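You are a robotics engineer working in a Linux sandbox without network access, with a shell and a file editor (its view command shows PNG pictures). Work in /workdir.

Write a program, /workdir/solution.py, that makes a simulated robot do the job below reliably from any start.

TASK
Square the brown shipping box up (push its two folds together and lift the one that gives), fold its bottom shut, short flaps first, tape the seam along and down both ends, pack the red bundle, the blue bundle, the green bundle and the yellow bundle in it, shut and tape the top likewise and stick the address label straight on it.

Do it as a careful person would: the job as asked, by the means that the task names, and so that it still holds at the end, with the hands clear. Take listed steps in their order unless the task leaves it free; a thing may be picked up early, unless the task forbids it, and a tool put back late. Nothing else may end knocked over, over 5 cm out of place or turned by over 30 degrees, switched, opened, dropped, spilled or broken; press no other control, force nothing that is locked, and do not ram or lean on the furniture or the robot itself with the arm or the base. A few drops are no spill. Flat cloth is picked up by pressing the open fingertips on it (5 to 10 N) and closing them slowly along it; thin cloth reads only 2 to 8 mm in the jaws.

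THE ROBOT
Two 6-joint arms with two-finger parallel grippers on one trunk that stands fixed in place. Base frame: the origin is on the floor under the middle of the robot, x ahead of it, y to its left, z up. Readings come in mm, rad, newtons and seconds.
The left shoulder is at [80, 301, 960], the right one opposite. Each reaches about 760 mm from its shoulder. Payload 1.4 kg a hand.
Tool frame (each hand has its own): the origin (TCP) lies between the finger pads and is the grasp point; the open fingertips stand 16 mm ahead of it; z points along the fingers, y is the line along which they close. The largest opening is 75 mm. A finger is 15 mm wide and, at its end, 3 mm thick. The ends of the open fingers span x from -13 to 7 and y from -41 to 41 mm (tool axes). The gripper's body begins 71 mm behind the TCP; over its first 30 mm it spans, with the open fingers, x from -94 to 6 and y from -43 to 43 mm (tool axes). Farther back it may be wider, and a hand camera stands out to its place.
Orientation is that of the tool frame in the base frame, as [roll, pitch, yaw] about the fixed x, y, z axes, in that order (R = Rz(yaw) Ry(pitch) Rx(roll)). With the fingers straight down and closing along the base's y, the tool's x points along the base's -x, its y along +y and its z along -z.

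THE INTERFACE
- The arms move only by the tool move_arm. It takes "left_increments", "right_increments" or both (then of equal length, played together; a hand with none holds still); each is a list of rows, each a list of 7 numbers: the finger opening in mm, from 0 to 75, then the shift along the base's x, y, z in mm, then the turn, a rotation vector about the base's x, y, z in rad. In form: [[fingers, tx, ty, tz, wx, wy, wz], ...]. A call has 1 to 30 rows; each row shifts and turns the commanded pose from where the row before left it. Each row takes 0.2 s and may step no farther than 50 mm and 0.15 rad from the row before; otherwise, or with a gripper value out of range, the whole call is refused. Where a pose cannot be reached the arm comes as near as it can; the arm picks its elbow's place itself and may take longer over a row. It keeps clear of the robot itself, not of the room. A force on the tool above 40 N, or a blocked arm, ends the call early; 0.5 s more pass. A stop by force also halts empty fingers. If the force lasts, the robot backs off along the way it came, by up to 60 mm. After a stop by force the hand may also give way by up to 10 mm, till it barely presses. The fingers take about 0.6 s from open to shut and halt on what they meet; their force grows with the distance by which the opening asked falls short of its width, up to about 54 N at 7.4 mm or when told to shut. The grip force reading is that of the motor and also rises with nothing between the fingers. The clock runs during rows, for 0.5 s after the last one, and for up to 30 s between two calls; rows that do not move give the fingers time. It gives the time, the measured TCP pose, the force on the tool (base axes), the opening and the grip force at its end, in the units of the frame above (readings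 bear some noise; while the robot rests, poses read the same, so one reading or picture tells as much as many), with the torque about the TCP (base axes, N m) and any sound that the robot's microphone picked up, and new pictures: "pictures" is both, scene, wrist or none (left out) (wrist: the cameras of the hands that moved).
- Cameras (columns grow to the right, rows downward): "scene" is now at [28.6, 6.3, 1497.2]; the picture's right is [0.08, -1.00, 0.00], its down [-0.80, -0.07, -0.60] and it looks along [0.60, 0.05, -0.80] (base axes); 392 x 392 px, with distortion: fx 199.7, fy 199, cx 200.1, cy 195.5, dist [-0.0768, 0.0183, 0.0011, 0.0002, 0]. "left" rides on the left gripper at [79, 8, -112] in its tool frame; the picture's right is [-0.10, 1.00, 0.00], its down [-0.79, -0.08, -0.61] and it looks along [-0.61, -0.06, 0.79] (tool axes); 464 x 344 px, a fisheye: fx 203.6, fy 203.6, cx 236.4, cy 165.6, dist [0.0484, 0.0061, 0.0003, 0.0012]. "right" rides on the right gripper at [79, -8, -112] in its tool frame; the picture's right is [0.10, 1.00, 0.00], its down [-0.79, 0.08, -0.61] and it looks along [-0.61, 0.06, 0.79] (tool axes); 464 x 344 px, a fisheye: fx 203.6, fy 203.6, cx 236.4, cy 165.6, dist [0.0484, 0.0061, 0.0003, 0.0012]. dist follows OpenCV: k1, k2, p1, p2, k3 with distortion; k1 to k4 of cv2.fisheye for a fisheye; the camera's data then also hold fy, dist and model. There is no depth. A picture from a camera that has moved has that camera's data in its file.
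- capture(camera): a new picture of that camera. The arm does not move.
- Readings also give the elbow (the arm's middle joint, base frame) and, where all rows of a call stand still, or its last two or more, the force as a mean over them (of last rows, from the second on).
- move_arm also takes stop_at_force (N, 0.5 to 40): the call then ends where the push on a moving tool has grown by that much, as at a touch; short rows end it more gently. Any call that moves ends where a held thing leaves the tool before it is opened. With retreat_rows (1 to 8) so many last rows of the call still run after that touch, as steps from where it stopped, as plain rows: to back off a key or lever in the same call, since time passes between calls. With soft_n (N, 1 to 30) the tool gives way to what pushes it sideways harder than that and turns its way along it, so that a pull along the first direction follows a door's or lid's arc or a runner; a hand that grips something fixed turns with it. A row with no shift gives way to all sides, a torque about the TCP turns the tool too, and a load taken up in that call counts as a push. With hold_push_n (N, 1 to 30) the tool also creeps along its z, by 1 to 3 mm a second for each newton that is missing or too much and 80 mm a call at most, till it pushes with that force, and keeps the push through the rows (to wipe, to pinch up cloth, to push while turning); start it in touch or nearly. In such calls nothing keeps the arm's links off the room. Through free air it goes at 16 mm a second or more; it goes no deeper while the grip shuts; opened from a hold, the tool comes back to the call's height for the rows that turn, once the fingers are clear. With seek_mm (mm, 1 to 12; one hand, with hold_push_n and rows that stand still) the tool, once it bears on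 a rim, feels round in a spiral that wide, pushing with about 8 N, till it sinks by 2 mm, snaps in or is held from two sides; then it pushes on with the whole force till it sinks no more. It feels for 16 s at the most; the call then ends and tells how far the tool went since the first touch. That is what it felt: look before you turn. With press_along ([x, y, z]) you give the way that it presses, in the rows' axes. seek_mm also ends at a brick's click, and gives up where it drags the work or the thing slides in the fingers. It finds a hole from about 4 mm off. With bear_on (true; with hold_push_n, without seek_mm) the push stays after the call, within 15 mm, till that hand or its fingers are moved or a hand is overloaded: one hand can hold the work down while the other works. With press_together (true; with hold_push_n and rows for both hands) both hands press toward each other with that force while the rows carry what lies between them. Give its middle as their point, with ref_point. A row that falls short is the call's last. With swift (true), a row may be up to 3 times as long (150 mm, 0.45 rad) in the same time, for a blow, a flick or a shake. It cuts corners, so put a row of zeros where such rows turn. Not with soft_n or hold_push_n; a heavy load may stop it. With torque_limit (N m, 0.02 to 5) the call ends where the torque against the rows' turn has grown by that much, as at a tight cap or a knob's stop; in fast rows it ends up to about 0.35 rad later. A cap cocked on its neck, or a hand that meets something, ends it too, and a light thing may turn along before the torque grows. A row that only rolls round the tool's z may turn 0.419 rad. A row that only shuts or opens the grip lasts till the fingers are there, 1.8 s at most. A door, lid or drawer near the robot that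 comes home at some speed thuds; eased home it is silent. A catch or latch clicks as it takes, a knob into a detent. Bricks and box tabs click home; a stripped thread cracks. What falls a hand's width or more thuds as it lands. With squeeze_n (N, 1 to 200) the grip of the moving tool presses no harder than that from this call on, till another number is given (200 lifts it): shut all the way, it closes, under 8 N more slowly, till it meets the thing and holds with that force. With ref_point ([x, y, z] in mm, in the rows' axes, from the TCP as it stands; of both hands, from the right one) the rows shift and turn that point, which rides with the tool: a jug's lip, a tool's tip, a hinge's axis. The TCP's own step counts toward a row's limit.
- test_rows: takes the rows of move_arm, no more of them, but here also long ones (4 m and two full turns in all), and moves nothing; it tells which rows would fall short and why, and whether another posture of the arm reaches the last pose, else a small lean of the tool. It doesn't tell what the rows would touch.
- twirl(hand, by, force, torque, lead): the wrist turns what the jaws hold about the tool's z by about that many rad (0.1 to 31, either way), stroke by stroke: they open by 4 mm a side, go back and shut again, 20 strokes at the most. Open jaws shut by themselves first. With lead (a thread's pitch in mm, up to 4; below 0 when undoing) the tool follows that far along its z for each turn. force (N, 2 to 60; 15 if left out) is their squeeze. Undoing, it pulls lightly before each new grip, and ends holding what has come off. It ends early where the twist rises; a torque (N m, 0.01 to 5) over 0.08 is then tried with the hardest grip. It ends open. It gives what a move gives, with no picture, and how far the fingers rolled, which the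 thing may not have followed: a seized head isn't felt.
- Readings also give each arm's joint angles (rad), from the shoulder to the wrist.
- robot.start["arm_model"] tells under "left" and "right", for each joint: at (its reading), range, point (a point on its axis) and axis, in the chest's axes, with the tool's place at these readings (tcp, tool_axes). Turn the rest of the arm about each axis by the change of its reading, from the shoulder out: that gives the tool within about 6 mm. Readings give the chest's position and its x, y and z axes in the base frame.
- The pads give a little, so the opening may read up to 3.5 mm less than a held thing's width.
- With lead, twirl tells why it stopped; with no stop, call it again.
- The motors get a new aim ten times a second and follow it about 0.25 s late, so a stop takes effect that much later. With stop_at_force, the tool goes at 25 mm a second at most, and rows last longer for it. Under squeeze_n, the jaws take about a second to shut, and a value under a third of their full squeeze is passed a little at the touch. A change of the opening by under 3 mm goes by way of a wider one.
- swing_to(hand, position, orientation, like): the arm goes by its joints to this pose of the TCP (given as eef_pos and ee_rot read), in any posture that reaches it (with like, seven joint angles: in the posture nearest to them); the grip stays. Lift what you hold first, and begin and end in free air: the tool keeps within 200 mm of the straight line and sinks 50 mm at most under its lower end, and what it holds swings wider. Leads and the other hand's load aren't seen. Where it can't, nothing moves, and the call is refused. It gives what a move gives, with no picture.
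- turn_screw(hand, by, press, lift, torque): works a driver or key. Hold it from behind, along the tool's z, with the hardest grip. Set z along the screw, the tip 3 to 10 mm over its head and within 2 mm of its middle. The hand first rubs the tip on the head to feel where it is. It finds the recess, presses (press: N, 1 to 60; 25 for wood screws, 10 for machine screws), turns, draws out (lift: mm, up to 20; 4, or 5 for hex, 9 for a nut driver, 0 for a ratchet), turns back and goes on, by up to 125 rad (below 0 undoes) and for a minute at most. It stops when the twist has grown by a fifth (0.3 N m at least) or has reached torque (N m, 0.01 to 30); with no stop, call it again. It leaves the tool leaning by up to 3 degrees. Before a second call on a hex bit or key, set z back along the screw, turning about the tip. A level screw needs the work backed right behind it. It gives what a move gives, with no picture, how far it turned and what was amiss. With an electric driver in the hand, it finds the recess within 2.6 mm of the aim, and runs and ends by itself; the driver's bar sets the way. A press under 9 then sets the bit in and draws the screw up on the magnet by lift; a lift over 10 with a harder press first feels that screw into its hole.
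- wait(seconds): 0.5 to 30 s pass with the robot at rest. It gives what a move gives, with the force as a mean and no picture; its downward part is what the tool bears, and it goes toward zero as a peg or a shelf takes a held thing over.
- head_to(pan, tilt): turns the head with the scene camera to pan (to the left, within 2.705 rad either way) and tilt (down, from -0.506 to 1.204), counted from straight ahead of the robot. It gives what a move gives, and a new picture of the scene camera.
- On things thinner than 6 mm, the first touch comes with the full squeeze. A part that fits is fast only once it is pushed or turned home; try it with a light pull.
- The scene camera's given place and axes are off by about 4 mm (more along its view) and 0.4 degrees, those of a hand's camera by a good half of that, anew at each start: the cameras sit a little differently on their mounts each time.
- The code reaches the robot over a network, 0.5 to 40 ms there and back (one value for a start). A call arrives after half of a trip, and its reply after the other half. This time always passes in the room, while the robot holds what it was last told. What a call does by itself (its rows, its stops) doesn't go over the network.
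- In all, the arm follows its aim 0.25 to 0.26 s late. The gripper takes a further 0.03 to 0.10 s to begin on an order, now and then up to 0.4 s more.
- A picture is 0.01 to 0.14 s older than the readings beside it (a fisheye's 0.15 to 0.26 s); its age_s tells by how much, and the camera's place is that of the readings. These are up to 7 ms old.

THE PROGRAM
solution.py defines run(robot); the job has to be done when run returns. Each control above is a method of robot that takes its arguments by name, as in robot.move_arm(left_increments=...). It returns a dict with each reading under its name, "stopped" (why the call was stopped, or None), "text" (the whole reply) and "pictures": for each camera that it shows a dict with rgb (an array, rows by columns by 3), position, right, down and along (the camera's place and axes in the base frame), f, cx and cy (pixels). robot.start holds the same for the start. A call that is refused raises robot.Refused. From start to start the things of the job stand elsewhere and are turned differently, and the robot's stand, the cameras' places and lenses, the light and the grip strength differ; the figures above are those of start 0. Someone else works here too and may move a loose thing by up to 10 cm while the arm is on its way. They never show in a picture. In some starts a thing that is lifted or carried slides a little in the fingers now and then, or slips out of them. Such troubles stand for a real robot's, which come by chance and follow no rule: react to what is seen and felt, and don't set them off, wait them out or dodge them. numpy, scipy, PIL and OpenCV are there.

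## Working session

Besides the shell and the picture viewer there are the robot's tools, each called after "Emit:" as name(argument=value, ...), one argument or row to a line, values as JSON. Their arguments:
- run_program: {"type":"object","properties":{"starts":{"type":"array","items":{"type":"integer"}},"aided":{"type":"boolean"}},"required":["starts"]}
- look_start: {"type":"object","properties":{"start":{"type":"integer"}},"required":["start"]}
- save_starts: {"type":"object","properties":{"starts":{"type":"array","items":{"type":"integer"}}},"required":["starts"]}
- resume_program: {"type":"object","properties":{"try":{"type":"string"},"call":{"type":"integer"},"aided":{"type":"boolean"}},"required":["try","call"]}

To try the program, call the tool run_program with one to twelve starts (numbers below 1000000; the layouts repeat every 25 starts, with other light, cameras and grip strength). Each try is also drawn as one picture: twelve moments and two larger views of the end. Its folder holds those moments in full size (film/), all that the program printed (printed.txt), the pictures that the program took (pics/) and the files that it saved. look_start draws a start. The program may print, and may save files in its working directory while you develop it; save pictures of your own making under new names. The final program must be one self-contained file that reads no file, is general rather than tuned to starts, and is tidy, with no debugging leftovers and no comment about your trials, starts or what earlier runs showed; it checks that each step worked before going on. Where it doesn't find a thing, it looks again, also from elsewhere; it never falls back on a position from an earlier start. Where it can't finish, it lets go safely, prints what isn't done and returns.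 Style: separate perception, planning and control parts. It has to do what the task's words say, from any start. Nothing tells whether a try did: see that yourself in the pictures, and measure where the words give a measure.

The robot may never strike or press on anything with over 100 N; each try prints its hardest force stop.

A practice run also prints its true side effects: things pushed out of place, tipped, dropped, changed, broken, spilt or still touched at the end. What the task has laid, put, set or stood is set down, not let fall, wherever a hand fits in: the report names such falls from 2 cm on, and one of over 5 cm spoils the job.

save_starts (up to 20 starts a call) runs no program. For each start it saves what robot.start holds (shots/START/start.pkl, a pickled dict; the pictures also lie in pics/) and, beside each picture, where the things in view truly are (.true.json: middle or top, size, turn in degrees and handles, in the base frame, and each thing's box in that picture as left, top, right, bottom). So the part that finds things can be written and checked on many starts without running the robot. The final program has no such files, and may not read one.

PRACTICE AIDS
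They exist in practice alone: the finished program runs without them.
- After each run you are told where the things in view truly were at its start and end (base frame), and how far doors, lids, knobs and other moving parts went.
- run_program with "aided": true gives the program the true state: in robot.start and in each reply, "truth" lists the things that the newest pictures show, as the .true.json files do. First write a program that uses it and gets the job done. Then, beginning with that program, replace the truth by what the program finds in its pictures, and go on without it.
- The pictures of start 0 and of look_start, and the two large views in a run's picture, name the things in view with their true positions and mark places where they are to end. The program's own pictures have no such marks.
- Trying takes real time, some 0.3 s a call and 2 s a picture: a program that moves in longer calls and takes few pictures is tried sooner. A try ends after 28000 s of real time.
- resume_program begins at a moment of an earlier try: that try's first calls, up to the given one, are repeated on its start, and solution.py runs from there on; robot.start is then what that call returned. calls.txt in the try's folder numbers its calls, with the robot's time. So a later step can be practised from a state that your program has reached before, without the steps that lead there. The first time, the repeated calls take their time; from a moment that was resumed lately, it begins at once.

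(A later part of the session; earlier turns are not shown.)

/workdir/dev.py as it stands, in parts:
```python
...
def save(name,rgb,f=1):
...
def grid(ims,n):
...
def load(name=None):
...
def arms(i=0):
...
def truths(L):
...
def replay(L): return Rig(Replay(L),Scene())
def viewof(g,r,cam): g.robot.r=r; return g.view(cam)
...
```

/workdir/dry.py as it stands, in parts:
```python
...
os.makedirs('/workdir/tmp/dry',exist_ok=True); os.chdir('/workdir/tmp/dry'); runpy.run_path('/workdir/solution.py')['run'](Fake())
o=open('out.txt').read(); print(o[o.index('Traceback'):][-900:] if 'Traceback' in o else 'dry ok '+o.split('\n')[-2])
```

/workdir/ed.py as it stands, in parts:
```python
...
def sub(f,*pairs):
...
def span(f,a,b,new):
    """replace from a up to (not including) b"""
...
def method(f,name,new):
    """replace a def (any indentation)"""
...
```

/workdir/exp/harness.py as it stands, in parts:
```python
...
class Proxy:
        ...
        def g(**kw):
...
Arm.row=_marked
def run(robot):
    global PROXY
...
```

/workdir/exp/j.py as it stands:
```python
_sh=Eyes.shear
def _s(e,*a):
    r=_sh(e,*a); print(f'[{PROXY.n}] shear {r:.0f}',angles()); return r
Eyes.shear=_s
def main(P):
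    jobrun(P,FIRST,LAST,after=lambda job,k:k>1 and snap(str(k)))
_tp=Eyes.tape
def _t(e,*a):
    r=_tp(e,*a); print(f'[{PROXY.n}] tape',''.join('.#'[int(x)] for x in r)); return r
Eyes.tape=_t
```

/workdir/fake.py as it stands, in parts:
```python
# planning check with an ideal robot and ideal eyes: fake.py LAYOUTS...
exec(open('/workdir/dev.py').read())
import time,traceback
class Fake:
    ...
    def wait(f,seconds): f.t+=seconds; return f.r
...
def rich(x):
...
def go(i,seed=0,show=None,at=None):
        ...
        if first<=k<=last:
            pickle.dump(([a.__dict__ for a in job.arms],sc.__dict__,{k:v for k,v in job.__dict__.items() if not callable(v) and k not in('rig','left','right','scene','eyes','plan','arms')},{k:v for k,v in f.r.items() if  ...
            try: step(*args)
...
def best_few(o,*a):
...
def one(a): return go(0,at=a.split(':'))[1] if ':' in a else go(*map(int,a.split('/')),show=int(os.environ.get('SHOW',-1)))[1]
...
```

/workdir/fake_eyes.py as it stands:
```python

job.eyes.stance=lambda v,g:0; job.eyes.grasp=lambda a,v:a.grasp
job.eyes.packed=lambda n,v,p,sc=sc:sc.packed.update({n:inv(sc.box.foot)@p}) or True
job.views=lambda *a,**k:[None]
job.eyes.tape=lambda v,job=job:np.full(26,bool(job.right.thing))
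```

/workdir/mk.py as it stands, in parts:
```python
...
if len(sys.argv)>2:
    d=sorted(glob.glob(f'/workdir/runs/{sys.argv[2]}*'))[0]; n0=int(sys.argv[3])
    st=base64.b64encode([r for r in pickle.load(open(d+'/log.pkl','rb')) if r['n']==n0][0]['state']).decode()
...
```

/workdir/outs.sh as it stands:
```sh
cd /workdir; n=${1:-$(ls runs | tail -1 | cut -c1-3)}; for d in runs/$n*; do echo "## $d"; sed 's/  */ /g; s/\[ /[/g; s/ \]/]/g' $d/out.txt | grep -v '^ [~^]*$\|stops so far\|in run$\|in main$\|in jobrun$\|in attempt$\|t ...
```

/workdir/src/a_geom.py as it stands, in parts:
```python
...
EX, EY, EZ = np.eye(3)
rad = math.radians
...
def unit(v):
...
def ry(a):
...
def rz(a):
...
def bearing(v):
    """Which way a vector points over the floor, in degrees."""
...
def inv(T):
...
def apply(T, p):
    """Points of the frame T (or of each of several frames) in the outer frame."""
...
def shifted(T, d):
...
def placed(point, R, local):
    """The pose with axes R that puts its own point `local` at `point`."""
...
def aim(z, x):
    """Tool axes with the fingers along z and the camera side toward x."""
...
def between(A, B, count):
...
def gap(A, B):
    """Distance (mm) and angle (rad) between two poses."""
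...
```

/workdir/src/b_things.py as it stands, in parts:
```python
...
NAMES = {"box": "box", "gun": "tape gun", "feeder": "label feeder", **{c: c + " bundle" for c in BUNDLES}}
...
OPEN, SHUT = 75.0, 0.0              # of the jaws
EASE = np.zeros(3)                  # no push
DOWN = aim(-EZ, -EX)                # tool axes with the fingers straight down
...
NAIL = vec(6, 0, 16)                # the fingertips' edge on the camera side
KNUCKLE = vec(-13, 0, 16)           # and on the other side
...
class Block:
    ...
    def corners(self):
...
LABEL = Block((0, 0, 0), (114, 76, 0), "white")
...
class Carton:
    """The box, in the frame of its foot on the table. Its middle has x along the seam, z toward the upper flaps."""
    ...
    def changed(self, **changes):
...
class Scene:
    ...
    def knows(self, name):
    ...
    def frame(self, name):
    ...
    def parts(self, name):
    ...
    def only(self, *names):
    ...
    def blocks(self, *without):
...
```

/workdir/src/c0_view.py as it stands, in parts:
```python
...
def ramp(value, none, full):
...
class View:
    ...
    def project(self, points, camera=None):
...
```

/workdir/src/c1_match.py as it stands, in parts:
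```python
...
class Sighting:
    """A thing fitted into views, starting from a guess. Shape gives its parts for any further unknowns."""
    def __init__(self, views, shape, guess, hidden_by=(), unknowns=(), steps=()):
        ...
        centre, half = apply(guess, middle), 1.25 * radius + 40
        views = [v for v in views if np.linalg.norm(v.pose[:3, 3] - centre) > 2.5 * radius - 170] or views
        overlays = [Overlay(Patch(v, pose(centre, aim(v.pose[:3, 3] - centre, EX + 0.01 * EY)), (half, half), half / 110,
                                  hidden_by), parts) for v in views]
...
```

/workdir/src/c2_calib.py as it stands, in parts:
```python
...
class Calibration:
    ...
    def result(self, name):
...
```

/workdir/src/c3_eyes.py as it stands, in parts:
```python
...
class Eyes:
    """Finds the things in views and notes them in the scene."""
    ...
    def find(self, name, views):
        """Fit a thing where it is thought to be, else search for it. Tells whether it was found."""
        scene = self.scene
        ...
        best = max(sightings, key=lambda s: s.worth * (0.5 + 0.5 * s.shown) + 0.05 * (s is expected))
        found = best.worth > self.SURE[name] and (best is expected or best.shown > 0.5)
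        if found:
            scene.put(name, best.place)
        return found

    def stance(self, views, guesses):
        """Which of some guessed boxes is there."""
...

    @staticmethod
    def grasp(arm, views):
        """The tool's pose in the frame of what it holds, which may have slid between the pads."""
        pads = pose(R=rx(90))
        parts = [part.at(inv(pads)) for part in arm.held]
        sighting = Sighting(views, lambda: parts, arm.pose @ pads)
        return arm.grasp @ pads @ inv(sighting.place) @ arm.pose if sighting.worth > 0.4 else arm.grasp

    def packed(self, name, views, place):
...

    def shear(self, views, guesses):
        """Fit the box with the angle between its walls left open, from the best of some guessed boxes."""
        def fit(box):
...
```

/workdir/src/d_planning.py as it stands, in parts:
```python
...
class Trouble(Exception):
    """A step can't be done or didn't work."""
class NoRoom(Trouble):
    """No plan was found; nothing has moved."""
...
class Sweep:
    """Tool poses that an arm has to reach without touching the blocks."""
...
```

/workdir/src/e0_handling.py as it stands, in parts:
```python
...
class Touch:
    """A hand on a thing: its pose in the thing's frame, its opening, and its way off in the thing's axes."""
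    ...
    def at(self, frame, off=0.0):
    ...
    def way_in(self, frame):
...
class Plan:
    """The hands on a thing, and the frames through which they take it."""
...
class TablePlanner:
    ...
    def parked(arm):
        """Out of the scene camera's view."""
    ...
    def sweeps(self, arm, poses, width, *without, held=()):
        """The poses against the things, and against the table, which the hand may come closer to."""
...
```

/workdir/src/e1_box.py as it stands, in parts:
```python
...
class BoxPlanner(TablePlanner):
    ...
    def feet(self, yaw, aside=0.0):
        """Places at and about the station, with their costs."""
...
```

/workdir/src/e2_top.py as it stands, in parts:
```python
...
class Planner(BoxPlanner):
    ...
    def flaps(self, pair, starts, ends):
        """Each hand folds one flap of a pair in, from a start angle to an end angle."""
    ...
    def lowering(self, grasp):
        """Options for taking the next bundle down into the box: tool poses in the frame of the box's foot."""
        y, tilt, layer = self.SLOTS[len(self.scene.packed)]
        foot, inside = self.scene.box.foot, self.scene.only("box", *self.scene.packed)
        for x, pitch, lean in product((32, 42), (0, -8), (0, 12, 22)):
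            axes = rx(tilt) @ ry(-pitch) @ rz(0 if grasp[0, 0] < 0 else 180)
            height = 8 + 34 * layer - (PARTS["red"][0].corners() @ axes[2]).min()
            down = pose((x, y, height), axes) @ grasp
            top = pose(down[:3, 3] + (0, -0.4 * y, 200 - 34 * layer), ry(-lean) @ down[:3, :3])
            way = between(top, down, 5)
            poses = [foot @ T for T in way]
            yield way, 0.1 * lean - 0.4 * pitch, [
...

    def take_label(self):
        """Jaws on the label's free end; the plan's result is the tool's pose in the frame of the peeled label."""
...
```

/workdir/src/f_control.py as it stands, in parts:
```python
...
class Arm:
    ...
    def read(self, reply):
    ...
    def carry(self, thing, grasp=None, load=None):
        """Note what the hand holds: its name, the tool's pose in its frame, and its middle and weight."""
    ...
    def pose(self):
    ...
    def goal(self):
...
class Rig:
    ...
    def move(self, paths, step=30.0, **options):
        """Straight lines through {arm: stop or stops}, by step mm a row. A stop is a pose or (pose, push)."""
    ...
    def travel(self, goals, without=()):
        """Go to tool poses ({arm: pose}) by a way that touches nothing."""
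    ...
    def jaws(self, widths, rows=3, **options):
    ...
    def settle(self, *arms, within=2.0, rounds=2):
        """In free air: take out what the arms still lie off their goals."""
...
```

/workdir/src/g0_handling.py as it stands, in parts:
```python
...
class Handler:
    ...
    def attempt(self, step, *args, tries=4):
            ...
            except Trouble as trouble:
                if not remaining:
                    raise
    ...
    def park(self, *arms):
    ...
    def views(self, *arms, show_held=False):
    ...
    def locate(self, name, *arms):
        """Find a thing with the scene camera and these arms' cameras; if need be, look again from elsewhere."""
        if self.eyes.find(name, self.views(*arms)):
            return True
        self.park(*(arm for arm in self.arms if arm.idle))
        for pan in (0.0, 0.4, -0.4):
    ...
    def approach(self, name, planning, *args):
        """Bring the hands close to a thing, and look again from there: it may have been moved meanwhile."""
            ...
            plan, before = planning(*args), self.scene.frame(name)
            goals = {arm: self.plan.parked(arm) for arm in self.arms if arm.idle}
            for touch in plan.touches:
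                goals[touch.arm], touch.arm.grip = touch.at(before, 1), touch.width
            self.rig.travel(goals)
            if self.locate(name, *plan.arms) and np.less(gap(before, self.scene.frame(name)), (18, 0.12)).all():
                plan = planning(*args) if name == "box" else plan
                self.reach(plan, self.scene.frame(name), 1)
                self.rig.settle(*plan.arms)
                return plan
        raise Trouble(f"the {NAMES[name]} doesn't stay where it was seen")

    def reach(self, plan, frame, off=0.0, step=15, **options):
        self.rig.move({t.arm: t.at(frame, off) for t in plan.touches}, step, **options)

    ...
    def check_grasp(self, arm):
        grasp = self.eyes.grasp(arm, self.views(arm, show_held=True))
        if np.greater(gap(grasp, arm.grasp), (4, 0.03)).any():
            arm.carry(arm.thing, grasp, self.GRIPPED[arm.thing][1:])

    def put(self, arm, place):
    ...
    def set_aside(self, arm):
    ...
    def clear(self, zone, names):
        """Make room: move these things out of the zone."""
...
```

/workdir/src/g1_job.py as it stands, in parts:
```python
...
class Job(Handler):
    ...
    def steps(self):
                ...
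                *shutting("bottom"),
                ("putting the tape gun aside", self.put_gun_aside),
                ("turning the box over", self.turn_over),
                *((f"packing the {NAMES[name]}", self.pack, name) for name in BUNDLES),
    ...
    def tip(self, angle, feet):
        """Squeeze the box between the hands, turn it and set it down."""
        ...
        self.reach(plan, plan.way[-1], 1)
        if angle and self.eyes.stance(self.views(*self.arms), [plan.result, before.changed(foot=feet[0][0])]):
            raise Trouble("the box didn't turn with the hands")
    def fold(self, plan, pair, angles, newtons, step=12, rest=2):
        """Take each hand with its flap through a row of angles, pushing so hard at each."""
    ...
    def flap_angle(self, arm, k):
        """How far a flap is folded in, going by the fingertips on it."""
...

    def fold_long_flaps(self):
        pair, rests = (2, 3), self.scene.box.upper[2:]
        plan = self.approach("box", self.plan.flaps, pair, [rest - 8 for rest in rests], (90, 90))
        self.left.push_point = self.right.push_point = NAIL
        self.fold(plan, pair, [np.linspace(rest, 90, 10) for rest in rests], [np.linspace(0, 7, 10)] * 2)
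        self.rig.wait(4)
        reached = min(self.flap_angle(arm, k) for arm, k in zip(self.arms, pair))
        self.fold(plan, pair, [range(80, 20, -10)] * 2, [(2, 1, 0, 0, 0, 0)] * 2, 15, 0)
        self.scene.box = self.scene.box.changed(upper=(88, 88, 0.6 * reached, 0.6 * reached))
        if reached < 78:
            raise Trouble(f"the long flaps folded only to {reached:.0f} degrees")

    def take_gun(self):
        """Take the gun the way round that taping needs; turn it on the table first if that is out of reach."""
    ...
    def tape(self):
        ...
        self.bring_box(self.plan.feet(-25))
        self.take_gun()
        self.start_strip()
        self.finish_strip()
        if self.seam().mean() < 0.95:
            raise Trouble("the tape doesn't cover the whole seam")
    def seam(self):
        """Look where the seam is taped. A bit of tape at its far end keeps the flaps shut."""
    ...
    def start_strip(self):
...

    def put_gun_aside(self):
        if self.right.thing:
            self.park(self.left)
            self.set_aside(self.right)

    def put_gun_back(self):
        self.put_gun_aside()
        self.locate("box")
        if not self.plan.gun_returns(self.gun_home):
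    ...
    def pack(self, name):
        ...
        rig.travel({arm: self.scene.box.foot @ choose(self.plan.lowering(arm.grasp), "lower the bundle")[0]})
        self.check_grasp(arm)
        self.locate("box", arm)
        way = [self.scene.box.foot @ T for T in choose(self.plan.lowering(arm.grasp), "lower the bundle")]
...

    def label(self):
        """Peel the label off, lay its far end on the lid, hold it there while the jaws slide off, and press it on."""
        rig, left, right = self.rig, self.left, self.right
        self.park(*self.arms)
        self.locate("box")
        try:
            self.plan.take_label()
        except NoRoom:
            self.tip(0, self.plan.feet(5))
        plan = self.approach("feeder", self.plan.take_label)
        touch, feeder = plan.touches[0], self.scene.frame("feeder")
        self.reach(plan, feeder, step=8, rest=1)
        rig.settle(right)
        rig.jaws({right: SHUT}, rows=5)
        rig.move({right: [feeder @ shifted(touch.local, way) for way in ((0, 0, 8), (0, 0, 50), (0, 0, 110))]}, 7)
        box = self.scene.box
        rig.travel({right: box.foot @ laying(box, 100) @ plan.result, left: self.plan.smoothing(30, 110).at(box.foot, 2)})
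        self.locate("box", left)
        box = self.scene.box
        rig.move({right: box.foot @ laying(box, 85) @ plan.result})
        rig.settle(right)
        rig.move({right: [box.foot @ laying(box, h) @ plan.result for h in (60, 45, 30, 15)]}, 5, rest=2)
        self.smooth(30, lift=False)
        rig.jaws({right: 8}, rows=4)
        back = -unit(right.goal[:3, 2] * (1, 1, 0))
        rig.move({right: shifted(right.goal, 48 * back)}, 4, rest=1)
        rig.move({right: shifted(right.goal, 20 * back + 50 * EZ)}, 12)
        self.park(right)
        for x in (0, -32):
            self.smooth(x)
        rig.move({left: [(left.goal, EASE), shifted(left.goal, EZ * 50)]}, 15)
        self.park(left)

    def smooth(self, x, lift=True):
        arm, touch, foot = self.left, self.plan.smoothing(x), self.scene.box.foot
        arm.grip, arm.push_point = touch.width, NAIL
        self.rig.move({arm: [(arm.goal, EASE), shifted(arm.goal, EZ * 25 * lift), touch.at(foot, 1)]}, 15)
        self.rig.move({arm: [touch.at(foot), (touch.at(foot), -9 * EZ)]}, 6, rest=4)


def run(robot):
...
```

View /workdir/tmp/a.png

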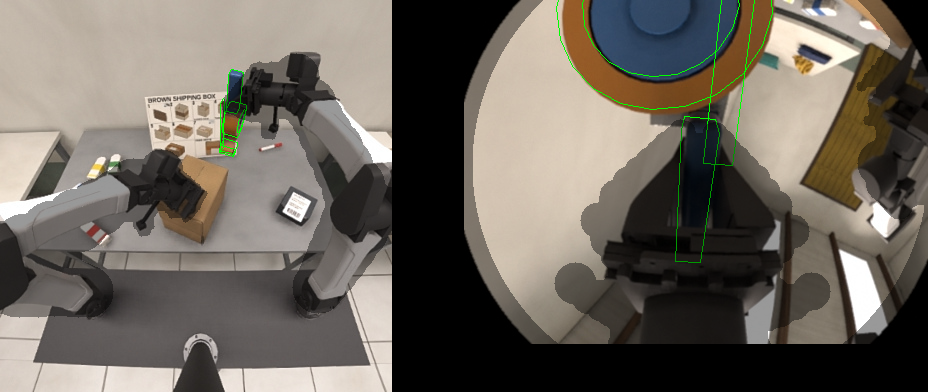

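```bash
cd /workdir
cat > tmp/e.py <<'EOF'
exec(open('ed.py').read())
sub('c3','''        return arm.grasp @ pads @ inv(sighting.place) @ arm.pose if sighting.worth > 0.4 else arm.grasp
''','''        seen = arm.grasp @ pads @ inv(sighting.place) @ arm.pose if sighting.worth > 0.4 else arm.grasp
        turned = gap(seen, arm.grasp)[1] > 0.07     # less than that can't be told from noise
        return seen if turned else shifted(arm.grasp, EX * (seen - arm.grasp)[0, 3])
''','''    def shear(self''','''    @staticmethod
    def label(views, guess):
        """The label's frame, if it shows near the guess."""
        sighting = Sighting(views, lambda: [LABEL], guess)
        return sighting.place if sighting.worth > 0.5 else None

    def shear(self''')
sub('g0','''                plan = planning(*args) if name == "box" else plan
''','''                plan = planning(*args) if name == "box" else plan
                if any(gap(t.arm.goal, t.at(self.scene.frame(name), 1))[1] > 0.3 for t in plan.touches):
                    self.hover(plan, self.scene.frame(name))
''','''            goals = {arm: self.plan.parked(arm) for arm in self.arms if arm.idle}
            for touch in plan.touches:
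                goals[touch.arm], touch.arm.grip = touch.at(before, 1), touch.width
            self.rig.travel(goals)
''','''            self.hover(plan, before)
''','''    def reach(self, plan, frame, off=0.0, step=15, **options):
''','''    def hover(self, plan, frame):
        goals = {arm: self.plan.parked(arm) for arm in self.arms if arm.idle}
        for touch in plan.touches:
            goals[touch.arm], touch.arm.grip = touch.at(frame, 1), touch.width
        self.rig.travel(goals)

    def reach(self, plan, frame, off=0.0, step=15, **options):
        for touch in plan.touches:
            touch.arm.grip = touch.width
''','''        if np.greater(gap(grasp, arm.grasp), (4, 0.03)).any():
            arm.carry(arm.thing, grasp, self.GRIPPED[arm.thing][1:])
''','''        far, turn = gap(grasp, arm.grasp)
        arm.carry(arm.thing, grasp, self.GRIPPED[arm.thing][1:])
        if far > 30 or turn > 0.25:
            raise Trouble(f"the {NAMES[arm.thing]} has slid in the jaws")
''')
method('e2','laying','''
def label_grasp(turn, pitch=0.0):
    """The right hand's jaws over and under the label's near end, in the label's frame."""
    return placed((-36, -10 - 0.3 * turn, 0), ry(pitch) @ rz(turn) @ aim(EX, EY), KNUCKLE)


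def laying(box, side, slope, height):
    """The label's frame, when its near end is that high over the lid and its far end dips to its place."""
    ahead = 102 - math.sqrt(102 ** 2 - min(height, 55) ** 2)
    return box.foot @ placed(apply(box.lid, (ahead - 45, side, height)), ry(slope), -45 * EX)
''')
span('e2','    def take_label',None,'''    def peeling(self, turn):
        feeder = self.scene.frame("feeder")
        for pitch in (15, 22, 28, 35, 42):
            local = label_grasp(turn, pitch)
            touch = Touch(self.right, local, 26, -30 * local[:3, 2])
            poses = touch.way_in(feeder)
            yield touch, 0.5 * (pitch - 15), [
                *self.sweeps(self.right, poses + [shifted(poses[-1], EZ * 80)], touch.width, "feeder"),
                Sweep(self.right, poses, touch.width, self.scene.only("feeder")[:1], allow=4, gain=5)]

    def sticking(self, box, turn):
        for side, slope in product((-44, 44), (19, 26, 33)):
            poses = [laying(box, side, slope, h) @ label_grasp(turn) for h in (90, 50, 15)]
            poses.append(shifted(poses[-1], -50 * unit(poses[-1][:3, 2] * (1, 1, 0))))
            yield (side, slope), 0.5 * (slope - 19), [
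                *self.sweeps(self.right, poses, 8, "box"),
                Sweep(self.right, poses[2:], 8, [part.at(box.foot) for part in box.parts], gain=4)]

    def label_plans(self, box):
        """Ways to take the label and lay it on this box: (merit, plan). The result is the grasp, side and slope."""
        return [(min(a, b) - 0.2 * abs(turn - 35), Plan([touch], result=(label_grasp(turn), *manner)))
                for turn in (20, 30, 38, 45, 52, 60) for b, manner in best_few(self.sticking(box, turn), 1)
                for a, touch in best_few(self.peeling(turn), 1)]

    def take_label(self):
        for _, plan in sorted(self.label_plans(self.scene.box), key=lambda p: -p[0]):
            return plan
        raise NoRoom("there is no room or reach to take the label and lay it on the box")

    def label_feet(self):
        """Where the box could stand for labelling."""
        return [(foot, cost) for foot, cost in self.feet(0, aside=70) + self.feet(-20, aside=70)
                if self.label_plans(self.scene.box.changed(foot=foot))]

    def smoothing(self, x, y):
        """The left hand's fingertips on the lid."""
        return Touch(self.left, self.scene.box.lid @ placed((x, y, 0), rz(-65) @ ry(-40) @ DOWN, NAIL), 24, (0, 0, 30))


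''')
span('g1','    def label(self)','def run(robot)','''    def label(self):
        """Peel the label off its feeder and stick it on one half of the lid, along the seam."""
        self.park(*self.arms)
        self.locate("box")
        if not self.plan.label_plans(self.scene.box):
            self.tip(0, self.plan.label_feet())
        plan = self.approach("feeder", self.plan.take_label)
        self.peel(plan)
        self.stick(*plan.result)
        self.locate("box")
        wanted = self.scene.box.foot @ self.scene.box.lid @ pose(EY * plan.result[1])
        seen = self.eyes.label(self.views(), wanted)
        if seen is None or gap(seen, wanted)[1] > rad(10):
            raise Spoilt("the label doesn't show straight on the lid")

    def peel(self, plan):
        rig, arm, feeder = self.rig, self.right, self.scene.frame("feeder")
        self.reach(plan, feeder, step=8, rest=1)
        rig.settle(arm)
        rig.jaws({arm: SHUT}, rows=5)
        rig.move({arm: [shifted(arm.goal, EZ * up) for up in (8, 50, 110)]}, 7)

    def stick(self, grasp, side, slope):
        """Lay the label's far end on the lid, hold it there while the jaws slide off, and press the rest on."""
        rig, left, right = self.rig, self.left, self.right
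        box = self.scene.box
        rig.travel({right: laying(box, side, slope, 120) @ grasp, left: self.plan.smoothing(30, side + 90).at(box.foot, 2)})
        if self.eyes.label(self.views(), self.scene.frame("feeder")) is not None:
            raise Trouble("the label is still on its feeder")
        self.locate("box", left)
        box = self.scene.box
        rig.move({right: laying(box, side, slope, 100) @ grasp})
        rig.settle(right)
        rig.move({right: [laying(box, side, slope, h) @ grasp for h in (70, 55, 40, 28, 15)]}, 5, rest=2)
        self.smooth(30, side)
        rig.jaws({right: 8}, rows=4)
        back = -unit(right.goal[:3, 2] * (1, 1, 0))
        rig.move({right: shifted(right.goal, 48 * back)}, 4, rest=1)
        rig.move({right: shifted(right.goal, 10 * back + 50 * EZ)}, 12)
        self.park(right)
        for x in (0, -32):
            self.smooth(x, side)
        rig.move({left: [(left.goal, EASE), shifted(left.goal, EZ * 50)]}, 15)
        self.park(left)

    def smooth(self, x, y):
        arm, touch, foot = self.left, self.plan.smoothing(x, y), self.scene.box.foot
        arm.grip, arm.push_point = touch.width, NAIL
        self.rig.move({arm: [(arm.goal, EASE), shifted(arm.goal, EZ * 25 * arm.push.any()), touch.at(foot, 1)]}, 15)
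        self.rig.move({arm: [touch.at(foot), (touch.at(foot), -9 * EZ)]}, 6, rest=4)


''')
sub('d_','''ROOMY =''','''class Spoilt(Trouble):
    """Trying again won't mend it."""


ROOMY =''')
sub('g0','if not remaining:','if not remaining or isinstance(trouble, Spoilt):')
sub('g1','''        self.take_gun()
        self.start_strip()
        self.finish_strip()
''','''        if not self.right.thing:
            self.take_gun()
        self.start_strip()
        self.finish_strip()
        self.park(self.left)
        self.set_aside(self.right)
''','''                ("putting the tape gun aside", self.put_gun_aside),
''','','''    def put_gun_aside(self):
        if self.right.thing:
            self.park(self.left)
            self.set_aside(self.right)

''','','''        self.put_gun_aside()
''','','''        self.check_grasp(arm)
''','')
EOF
python3 tmp/e.py; cat >> fake_eyes.py <<'EOF'
job.strips=[0]
def _fs(_f=job.finish_strip,job=job): _f(); job.strips[0]=1
job.finish_strip=_fs
def _tp(v,job=job): r=np.full(26,bool(job.strips[0])); job.strips[0]=0; return r
job.eyes.tape=_tp
job.eyes.label=lambda v,g,sc=sc: None if g is sc.frame('feeder') else g
EOF
rm tmp/ck/*; WHY=1 python3 fake.py 0 1 2 3 4 5 6 7 8 9 10 11 12 13 14 2>&1 | sed 's/ [pd]:[a-z]*//g'
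```

```text
1/0 FAIL 6 taping the bottom: there is no room or reach to take the tape gun @approach68<pick94<take_gun202<tape225 box[485.  25.] -25
    right opt0 sweep0 -63 slack j6:-22@3 table:3@3/[-13 -30  16] gun:-1@3/[-13  28  16]
    {'square90.square:lslack': -1, 'fold128.fold:apart': -3} t=172 cpu=10
0/0 ok {'fold128.fold:apart': -3} t=733 cpu=41
2/0 ok {'square90.square:lslack': -1, 'fold128.fold:apart': -3} t=722 cpu=38
3/0 ok {'square90.square:lslack': -1, 'fold128.fold:apart': -3, 'finish_strip276.finish_strip:lslack': -1} t=706 cpu=35
4/0 ok {'fold128.fold:apart': -3} t=735 cpu=45
5/0 ok {'fold128.fold:apart': -3} t=722 cpu=44
6/0 ok {'fold128.fold:apart': -3} t=748 cpu=44
7/0 ok {'fold128.fold:apart': -3} t=687 cpu=38
8/0 ok {'fold128.fold:apart': -3} t=736 cpu=43
9/0 ok {'fold128.fold:apart': -3} t=753 cpu=42
10/0 ok {'fold128.fold:apart': -3} t=699 cpu=36
11/0 ok {'fold128.fold:apart': -3} t=747 cpu=40
12/0 ok {'fold128.fold:apart': -3} t=739 cpu=41
13/0 ok {'square90.square:lslack': -1, 'fold128.fold:apart': -3} t=695 cpu=35
14/0 ok {'square90.square:lslack': -1, 'fold128.fold:apart': -3} t=691 cpu=34
```

```bash
cd /workdir && cat > brief.py <<'EOF'
# brief.py [run] [tail]: step calls, troubles and the last lines of each try
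import sys,glob,re,os
n=sys.argv[1] if len(sys.argv)>1 and sys.argv[1]!='-' else sorted(os.listdir('/workdir/runs'))[-1][:3]; tail=int(sys.argv[2]) if len(sys.argv)>2 else 8
for d in sorted(glob.glob(f'/workdir/runs/{n}*')):
    L=[re.sub(r' +',' ',l.rstrip()).replace('[ ','[').replace(' ]',']') for l in open(d+'/out.txt')]
    print('##',d.split('/')[-1],' '.join(m[1]+'@'+m[2] for l in L for m in [re.match(r'== (\d+).*\[(\d+)\]',l)] if m))
    tb=[m[1] for l in L for m in [re.search(r'File "solution.py", line \d+, in (\S+)',l)] if m][4:]
    i=next((k for k,l in enumerate(L) if l.startswith('Traceback')),None)
    if i is not None: L=L[:i]+['>'.join(tb)]+L[-2:]
    L=[l for l in L if 'heard: rip' not in l and '! stopped' not in l and 'see1' not in l and 'stops so far' not in l]; last=''
    for k,l in enumerate(L):
        m=re.search(r'\[(\d+)\]',l); last=m[0] if m else last
        if k>=len(L)-tail or re.search(r'^Trying|^Not |^Giv|^NOTE|\] ! (?!heard: snap)|tape .*(#\.|\.#)|moved([4-9]\d|\d\d\d)',l): print(('' if m else last)+l[:190])
EOF
python3 mk.py exp/j.py
```

```text
(no output)
```

Emit:
run_program(
  starts=[7,10],
  aided=true,
)

```text
start 7: the program ran to its end; ended at 690 s after 479 calls; force stops 0; side effects: none; picture: runs/048_start7/film.png
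truly, at the start (base frame, mm): red bundle middle [385.0, 399.0, 757.0], turned 132.0 degrees; brown shipping box inside top [335.0, 173.0, 828.0], turned -95.0 degrees; blue bundle middle [354.0, 515.0, 757.0], turned 179.0 degrees; green bundle middle [553.0, 409.0, 757.0], turned 147.0 degrees; yellow bundle middle [568.0, 540.0, 757.0], turned -28.0 degrees; address label middle [324.0, -383.0, 815.0], turned -86.0 degrees; brown shipping box back bottom flap middle [270.0, 8.0, 752.0], turned to 0.0 degrees (shut 90.0, open 0.0); brown shipping box back wall middle [363.0, -1.0, 752.0], turned to 178.0 degrees (shut 90.0, open 0.0); brown shipping box front bottom flap middle [286.0, 177.0, 742.0], turned to 0.0 degrees (shut 90.0, open 0.0); brown shipping box left bottom flap middle [293.0, 212.0, 749.0], turned to 0.0 degrees (shut 90.0, open 0.0); brown shipping box back top flap middle [456.0, -10.0, 752.0], turned to 0.0 degrees (shut 90.0, open 0.0); brown shipping box left wall middle [383.0, 203.0, 749.0], turned to 2.0 degrees (shut 90.0, open 0.0); brown shipping box front top flap middle [473.0, 160.0, 742.0], turned to 0.0 degrees (shut 90.0, open 0.0); brown shipping box left top flap middle [472.0, 195.0, 749.0], turned to 0.0 degrees (shut 90.0, open 0.0); blue tape gun middle [402.0, -191.0, 769.0], turned -9.0 degrees
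truly, at the end (base frame, mm): brown shipping box middle [402.0, 207.0, 793.0], turned 134.0 degrees; green bundle middle [518.0, 272.0, 798.0], turned 136.0 degrees; address label middle [324.0, -383.0, 815.0], turned -86.0 degrees; label feeder middle [350.0, -381.0, 777.0], turned -86.0 degrees; brown shipping box right wall middle [378.0, 357.0, 793.0], turned to 88.2 degrees (shut 90.0, open 0.0); brown shipping box right top flap middle [409.0, 327.0, 840.0], turned to 89.3 degrees (shut 90.0, open 0.0); blue tape gun middle [510.0, -398.0, 769.0], turned -98.0 degrees; brown shipping box back top flap middle [508.0, 318.0, 881.0], turned to 29.5 degrees (shut 90.0, open 0.0); brown shipping box front top flap middle [403.0, 208.0, 887.0], turned to 1.3 degrees (shut 90.0, open 0.0); brown shipping box back wall middle [523.0, 332.0, 792.0], turned to 91.8 degrees (shut 90.0, open 0.0)
truly, parts that move: brown shipping box back bottom flap turns from 90 (shut) to 0 (open) degrees: 0 at the start, -1.5 to 90.3 on the way, 89.8 at the end; brown shipping box back wall turns from 90 (shut) to 0 (open) degrees: 178 at the start, 45 to 178 on the way, 91.8 at the end; brown shipping box front bottom flap turns from 90 (shut) to 0 (open) degrees: 0 at the start, -1.5 to 90 on the way, 89.7 at the end; brown shipping box left bottom flap turns from 90 (shut) to 0 (open) degrees: 0 at the start, 0 to 151.7 on the way, 89.7 at the end; brown shipping box back top flap turns from 90 (shut) to 0 (open) degrees: 0 at the start, -1.1 to 75.8 on the way, 29.5 at the end; brown shipping box left wall turns from 90 (shut) to 0 (open) degrees: 2 at the start, 2 to 135 on the way, 87.7 at the end; brown shipping box front top flap turns from 90 (shut) to 0 (open) degrees: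 0 at the start, -0.7 to 8.1 on the way, 1.3 at the end; brown shipping box left top flap turns from 90 (shut) to 0 (open) degrees: 0 at the start, 0 to 105.1 on the way, 84.7 at the end

start 10: the program ran to its end; ended at 644 s after 427 calls; force stops 0; side effects: ct left top is still touched; picture: runs/048_start10/film.png
truly, at the start (base frame, mm): brown shipping box middle [461.0, 156.0, 742.0], turned -91.0 degrees; red bundle middle [490.0, 344.0, 757.0], turned -180.0 degrees; brown shipping box inside top [417.0, 156.0, 828.0], turned -91.0 degrees; blue bundle middle [501.0, 522.0, 757.0], turned 48.0 degrees; green bundle middle [676.0, 424.0, 757.0], turned -177.0 degrees; yellow bundle middle [659.0, 504.0, 757.0], turned 171.0 degrees; address label middle [416.0, -378.0, 815.0], turned -126.0 degrees; brown shipping box back bottom flap middle [365.0, -13.0, 752.0], turned to 0.0 degrees (shut 90.0, open 0.0); brown shipping box front bottom flap middle [367.0, 157.0, 742.0], turned to 0.0 degrees (shut 90.0, open 0.0); brown shipping box back wall middle [459.0, -14.0, 752.0], turned to 178.0 degrees (shut 90.0, open 0.0); brown shipping box left bottom flap middle [372.0, 192.0, 749.0], turned to 0.0 degrees (shut 90.0, open 0.0); brown shipping box left wall middle [462.0, 191.0, 749.0], turned to 2.0 degrees (shut 90.0, open 0.0); brown shipping box back top flap middle [553.0, -15.0, 752.0], turned to 0.0 degrees (shut 90.0, open 0.0); brown shipping box front top flap middle [555.0, 155.0, 742.0], turned to 0.0 degrees (shut 90.0, open 0.0); brown shipping box left top flap middle [552.0, 190.0, 749.0], turned to 0.0 degrees (shut 90.0, open 0.0); blue tape gun middle [538.0, -222.0, 769.0], turned -1.0 degrees
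truly, at the end (base frame, mm): brown shipping box middle [358.0, 24.0, 792.0], turned 98.0 degrees; green bundle middle [491.0, 22.0, 799.0], turned 95.0 degrees; yellow bundle middle [426.0, 3.0, 799.0], turned 96.0 degrees; address label middle [416.0, -378.0, 815.0], turned -126.0 degrees; brown shipping box left top flap middle [453.0, -41.0, 829.0], turned to 104.4 degrees (shut 90.0, open 0.0); brown shipping box right top flap middle [434.0, 117.0, 838.0], turned to 92.4 degrees (shut 90.0, open 0.0); brown shipping box left wall middle [460.0, -82.0, 793.0], turned to 87.7 degrees (shut 90.0, open 0.0); brown shipping box front top flap middle [357.0, 23.0, 886.0], turned to -0.2 degrees (shut 90.0, open 0.0); brown shipping box right wall middle [427.0, 159.0, 793.0], turned to 87.7 degrees (shut 90.0, open 0.0); brown shipping box back top flap middle [528.0, 53.0, 888.0], turned to 0.2 degrees (shut 90.0, open 0.0); brown shipping box back bottom flap middle [487.0, 48.0, 743.0], turned to 89.7 degrees (shut 90.0, open 0.0); brown shipping box back wall middle [529.0, 53.0, 794.0], turned to 92.3 degrees (shut 90.0, open 0.0); label feeder middle [437.0, -394.0, 777.0], turned -126.0 degrees; leaflet middle [837.0, 38.0, 873.0], turned -84.0 degrees; blue tape gun middle [621.0, -354.0, 769.0], turned -81.0 degrees
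truly, parts that move: brown shipping box back bottom flap turns from 90 (shut) to 0 (open) degrees: 0 at the start, -1.5 to 90.3 on the way, 89.7 at the end; brown shipping box front bottom flap turns from 90 (shut) to 0 (open) degrees: 0 at the start, -1.5 to 90.3 on the way, 89.4 at the end; brown shipping box back wall turns from 90 (shut) to 0 (open) degrees: 178 at the start, 45 to 178 on the way, 92.3 at the end; brown shipping box left bottom flap turns from 90 (shut) to 0 (open) degrees: 0 at the start, 0 to 156 on the way, 89.7 at the end; brown shipping box left wall turns from 90 (shut) to 0 (open) degrees: 2 at the start, 2 to 135 on the way, 87.7 at the end; brown shipping box back top flap turns from 90 (shut) to 0 (open) degrees: 0 at the start, 0 to 3 on the way, 0.2 at the end; brown shipping box front top flap turns from 90 (shut) to 0 (open) degrees: 0 at the start, -0.5 to 1.1 on the way, -0.2 at the end; brown shipping box left top flap turns from 90 (shut) to 0 (open) degrees: 0 at the start, 0 to 105.1 on the way, 104.4 at the end
```

```bash
cd /workdir && python3 brief.py - 14
```

```text
## 048_start10 0@0 1@24 2@83 3@107 4@126 5@153 6@164 7@217 8@261 9@306 10@334 11@359 12@387
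[349] see2 box [419 91] -27 moved4 err[0 5 0] kb90 lw88 rb90 tilt91
[359] t=539.8 10: kbf=90 ktf=1 kw=92 box[383.0, 7.0, 795.0] yaw153.0 tilt91 ftf=0 ltf=0 lw=88 rbf=90 rtf=1 rw=88
== 11 packing the yellow bundle [359] t=540
[365] see2 yellow [659 509] -9 moved4 err[0 5 0]
[376] see2 box [419 91] -26 moved3 err[0 5 1] fb89 lw88 rb90 tilt91
[387] t=575.0 11: kbf=90 ktf=1 kw=92 box[383.0, 7.0, 795.0] yaw153.0 tilt91 fbf=89 ftf=0 ltf=0 lw=88 rbf=90 rtf=1 rw=88
== 12 folding the top's short flaps [387] t=575
[392] see2 box [417 92] -27 moved2 err[-2 6 0] kb90 fb89 lb90 rb90 tilt91
[406] see3 box [440 28] -87 moved5 err[3 3 -6] kb90 fb89 lb90 lw88 rb90 tilt91
[406]Trying again: the short flaps folded only to 113 and 106 degrees.
[421] see3 box [444 43] -86 moved1 err[0 4 -4] kb90 fb89 lt62 lw88 rt62 tilt91
[421]fold_short_flaps
[421]<run_path>.Trouble: the short flaps folded only to 109 and 109 degrees
[421]END call 427 real 776 cpu 52
## 048_start7 0@0 1@25 2@107 3@127 4@144 5@169 6@179 7@236 8@282 9@327 10@351 11@378 12@406 13@455 14@467
[431] see3 box [440 23] -87 moved10 err[-5 0 -8] kb90 fb90 lb90 lw88 rb90 tilt91
[435] see3 box [433 24] -81 moved7 err[-12 1 -2] kb90 fb90 lb90 lw88 rb90 tilt91
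[445] see2 box [440 24] -81 moved2 err[-6 1 -1] kb90 fb90 lb90 lt101 lw88 rt89 tilt90
[455] t=660.7 12: kbf=90 ktf=30 kw=92 box[403.0, -56.0, 794.0] yaw154.0 tilt90 fbf=90 ftf=0 lbf=90 ltf=81 lw=88 rtf=89 rw=88
== 13 folding the top's long flaps [455] t=661
[460] see3 box [426 27] -26 moved0 err[-12 3 0] kb90 kt30 fb90 lb90 lt81 rt89 tilt90
[467] t=679.9 13: kbf=90 ktf=42 kw=92 box[434.0, -4.0, 793.0] yaw149.0 tilt90 fbf=90 ftf=1 ltf=85 rtf=89 rw=88
== 14 taping the top [467] t=680
[470] tape ..........................
[470]Trying again: there is no room or reach to turn the box by a flap.
[477] tape ..........................
[477]tape>bring_box>swing>approach>pinch>choose
[477]<run_path>.NoRoom: there is no room or reach to turn the box by a flap
[477]END call 479 real 869 cpu 56
```

```bash
cd /workdir && cp -r src bak/src_048; WHY=1 python3 fake.py 048_start7:471:14; python3 trace.py 048_start7 461 466; cat > fit.py <<'EOF'
# fit.py RUN CALL NVIEWS [name] : redo a find at the views ending with CALL, draw it to tmp/a.png
exec(open('/workdir/dev.py').read())
from fake import rich
ims=[]
for arg in sys.argv[1:]:
    run,n,k,name=(arg.split(':')+['box'])[:4]; n,k=int(n),int(k)
    L=load(run); g=replay(L); D={r['n']:r for r in L}; st=rich(pickle.loads(D[n-1]['state']))
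    for h,a in g.arms.items(): a.__dict__.update(st[h])
    g.head_mount=st['head']; S=g.scene; S.__dict__.update(st['scene'])
    V=[viewof(g,D[m],next(iter(D[m]['pictures']))) for m in range(n-k+1,n+1)]
    b=S.frame(name); ok=Eyes(S).find(name,V); T=truths([D[m] for m in range(n-k+1,n+1)])
    s=Sighting(V,lambda:S.parts(name),S.frame(name),S.blocks(name,'table'))
    print(arg,ok,b[:2,3],round(bearing(b[:3,0])),'->',S.frame(name)[:2,3],round(bearing(S.frame(name)[:3,0])),f'worth {s.worth:.2f} shown {s.shown:.2f}','true yaw',T.get('box',{}).get('yaw'))
    for v in V:
        im=(v.rgb*(.55+.45*v.clear[...,None])).astype(np.uint8); f=2 if v.camera=='scene' else .75; im=cv2.resize(im,None,fx=f,fy=f)
        for p in S.only(name): cv2.polylines(im,[cv2.convexHull(((v.project(p.corners())+.5)*f).astype(np.int32))],True,(0,255,0))
        if v.camera=='scene': u,w=np.clip((v.project(S.frame(name)[:3,3]+(0,0,60))*f).astype(int),170,610); im=im[w-130:w+130,u-170:u+170]
        ims.append(im)
save('a',grid(ims,3))
EOF
python3 fit.py 048_start7:431:3 048_start10:406:3
```

```text
048_start7/0 FAIL 14 taping the top: there is no room or reach to turn the box by a flap @approach68<swing168<bring_box162<tape223 box[460. 275.] -46
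    left opt1 sweep0 3 slack j3:1@8 box:-2@8/[  6 -17  -4]
    left opt0 sweep0 -8 slack j3:-3@8 box:-1@8/[  6 -32 -14]
     t=4 cpu=0
461 t668 l(465 120 910) e(-0 1 -3) r(0 0 -0) P(0 0 0) F(5 1 -0) w0 r(359 -100 900) e(1 -2 -3) r(0 0 -0) P(0 0 0) F(3 1 -0) w0 
462 t669 l(465 120 910) e(-0 1 -3) r(0 0 -0) P(0 0 0) F(3 1 -0) w0 r(358 -98 902) e(-0 0 -0) r(0 -0 0) P(0 0 0) F(3 2 -1) w0 
463 t670 l(466 119 915) e(1 0 2) r(0 -0 0) P(0 0 0) F(5 1 1) w0 
464 t673 l(473 95 894) e(36 41 33) r(2 -6 6) P(-0 -0 -7) F(0 18 24) w0 r(408 -53 850) e(-3 -54 -12) r(-8 4 -7) P(0 0 -7) F(-14 -23 21) w0 
465 t678 l(436 63 842) e(-1 9 -19) r(4 0 1) P(-0 -0 -7) F(0 6 10) w0 r(395 -20 830) e(-16 -21 -31) r(-6 5 -2) P(0 0 -7) F(-5 -10 9) w0 
466 t680 l(458 98 899) e(3 1 -1) r(0 -0 1) P(0 0 0) F(-5 -1 0) w0 r(387 -41 893) e(-1 -3 -8) r(-1 1 -0) P(0 0 0) F(2 2 -0) w0 
048_start7:431:3 True [430.07  24.69] -80 -> [439.55  22.88] -87 worth 0.88 shown 0.93 true yaw 101.0
048_start10:406:3 True [435.7   29.69] -80 -> [440.06  27.9 ] -87 worth 0.89 shown 1.00 true yaw 99.0
```

View /workdir/tmp/a.png

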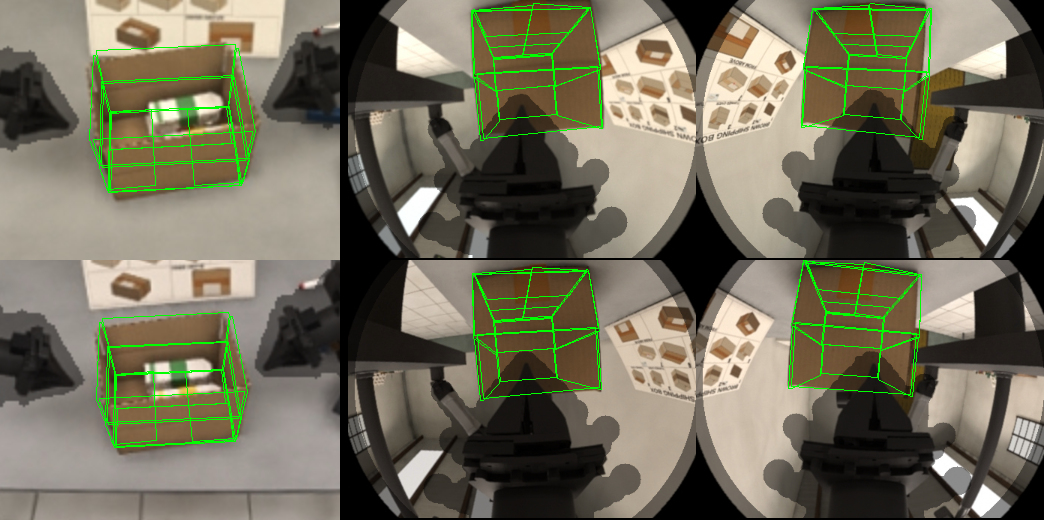

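```bash
cd /workdir
cat > tmp/e.py <<'EOF'
exec(open('ed.py').read())
sub('c1','''        views = [v for v in views if np.linalg.norm(v.pose[:3, 3] - centre) > 2.5 * radius - 170] or views
''','')
sub('c3','''Tells whether it was found."""''','''Gives the sighting, if there is one."""''',
'''        found = best.worth > self.SURE[name] and (best is expected or best.shown > 0.5)
        if found:
            scene.put(name, best.place)
        return found
''','''        if best.worth < self.SURE[name] or (best is not expected and best.shown < 0.5):
            return None
        scene.put(name, best.place)
        return best
''')
sub('g0','''        if self.eyes.find(name, self.views(*arms)):
            return True
''','''        if name == "box":       # the hands' cameras are too close to it to be of much use
            sighting = self.eyes.find(name, self.views())
            if sighting and sighting.shown > 0.4:
                return True
        if self.eyes.find(name, self.views(*arms)):
            return True
''')
sub('e2','''        for x, pitch, lean in product((32, 42), (0, -8), (0, 12, 22)):''','''        for pitch, lean in product((0, -8), (0, 12, 22)):''',
'pose((x, y, height), axes)','pose((34, y, height), axes)',
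'''            way = between(top, down, 5)
''','''            way = between(top, shifted(down, EZ * 15), 5) + [shifted(down, EX * (6 + 14 * layer))]
''','''"""Options for taking the next bundle down into the box: tool poses in the frame of the box's foot."""''',
'''"""Options for taking the next bundle down into the box: tool poses in the frame of the box's foot.

        The bundles go to the far end, so that the near short flap can be creased down past them.
        """''')
sub('g1','''self.eyes.stance(self.views(*self.arms),''','''self.eyes.stance(self.views(),''',
'''        self.fold(plan, pair, [np.linspace(rest, 90, 10) for rest in rests], [np.linspace(0, 7, 10)] * 2)
        self.rig.wait(4)
        reached = min(self.flap_angle(arm, k) for arm, k in zip(self.arms, pair))
        self.fold(plan, pair, [range(80, 20, -10)] * 2, [(2, 1, 0, 0, 0, 0)] * 2, 15, 0)
        self.scene.box = self.scene.box.changed(upper=(88, 88, 0.6 * reached, 0.6 * reached))
        if reached < 78:
            raise Trouble(f"the long flaps folded only to {reached:.0f} degrees")
''','''        lead = 8 if self.scene.packed else 0
        stages = np.arange(10 + lead)
        shares = np.array([ramp(stages, 0, 9), ramp(stages, lead, lead + 9)])
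        angles = np.array([rest + share * (90 - rest) for rest, share in zip(rests, shares)])
        for part in np.split(stages, [lead + 4]):
            self.fold(plan, pair, angles[:, part], 7 * shares[:, part])
            jammed = any(self.flap_angle(arm, k) < a - 18 for arm, k, a in zip(self.arms, pair, angles[:, part[-1]]))
            if jammed:
                self.fold(plan, pair, angles[:, part[-1]::-1] - 8, 0 * angles, 15)
                raise Trouble("a long flap jams")
        self.rig.wait(4)
        self.fold(plan, pair, [range(80, 20, -10)] * 2, [(2, 1, 0, 0, 0, 0)] * 2, 15, 0)
        self.scene.box = self.scene.box.changed(upper=Carton.AJAR)
''','''    def fold_long_flaps(self):
''','''    def fold_long_flaps(self):
        """Crease the long flaps. Over the packed box the left one goes first, to press the springy short flap down."""
''')
EOF
python3 tmp/e.py; FROM=8 TO=13 WHY=1 python3 fake.py 0 2 3 4 5 6 7 8 9 10 11 12 13 14 2>&1 | sed 's/ [pd]:[a-z]*//g' | grep -v "ok {'fold[0-9]*.fold:apart': -3} t"; python3 mk.py exp/j.py
```

```text
multiprocessing.pool.RemoteTraceback: 
"""
Traceback (most recent call last):
  File "/workdir/fake.py", line 101, in one
    def one(a): return go(0,at=a.split(':'))[1] if ':' in a else go(*map(int,a.split('/')),show=int(os.environ.get('SHOW',-1)))[1]
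                                                                 ~~^^^^^^^^^^^^^^^^^^^^^^^^^^^^^^^^^^^^^^^^^^^^^^^^^^^^^^^^^^^^
  File "/workdir/fake.py", line 74, in go
    try: step(*args)
         ~~~~^^^^^^^
  File "/workdir/src/g1_job.py", line 298, in pack
    self.bring_box([(self.plan.packing_place(), 0)])
    ~~~~~~~~~~~~~~^^^^^^^^^^^^^^^^^^^^^^^^^^^^^^^^^^
  File "/workdir/src/g1_job.py", line 157, in bring_box
    self.locate("box")
    ~~~~~~~~~~~^^^^^^^
  File "/workdir/src/g0_handling.py", line 53, in locate
    if sighting and sighting.shown > 0.4:
                    ^^^^^^^^^^^^^^
AttributeError: 'bool' object has no attribute 'shown'
"""

The above exception was the direct cause of the following exception:

Traceback (most recent call last):
  File "/workdir/fake.py", line 104, in <module>
    ims=sum(mp.Pool(2).map(one,sys.argv[1:],1),[])
            ~~~~~~~~~~~~~~^^^^^^^^^^^^^^^^^^^^
AttributeError: 'bool' object has no attribute 'shown'
```

```bash
cd /workdir && cat >> fake_eyes.py <<'EOF'
job.eyes.find=lambda n,v,sc=sc:sc.knows(n) and type('S',(),dict(shown=1.,worth=1.))
EOF
cat > fk.sh <<'EOF'
# compact fake: only failures and unusual warnings
cd /workdir; python3 fake.py "$@" 2>&1 | sed "s/ [pd]:[a-z]*//g; s/'fold[0-9]*.fold:apart': -[1-4],\? \?//; s/'[a-z_0-9.]*:.slack': -1,\? \?//g" | grep -v "ok \({}\)\? t=" | tail -${T:-30}
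EOF
FROM=8 TO=13 WHY=1 sh fk.sh 0 2 3 4 5 6 7 8 9 10 11 12 13 14; python3 mk.py exp/j.py
```

```text
(no output)
```

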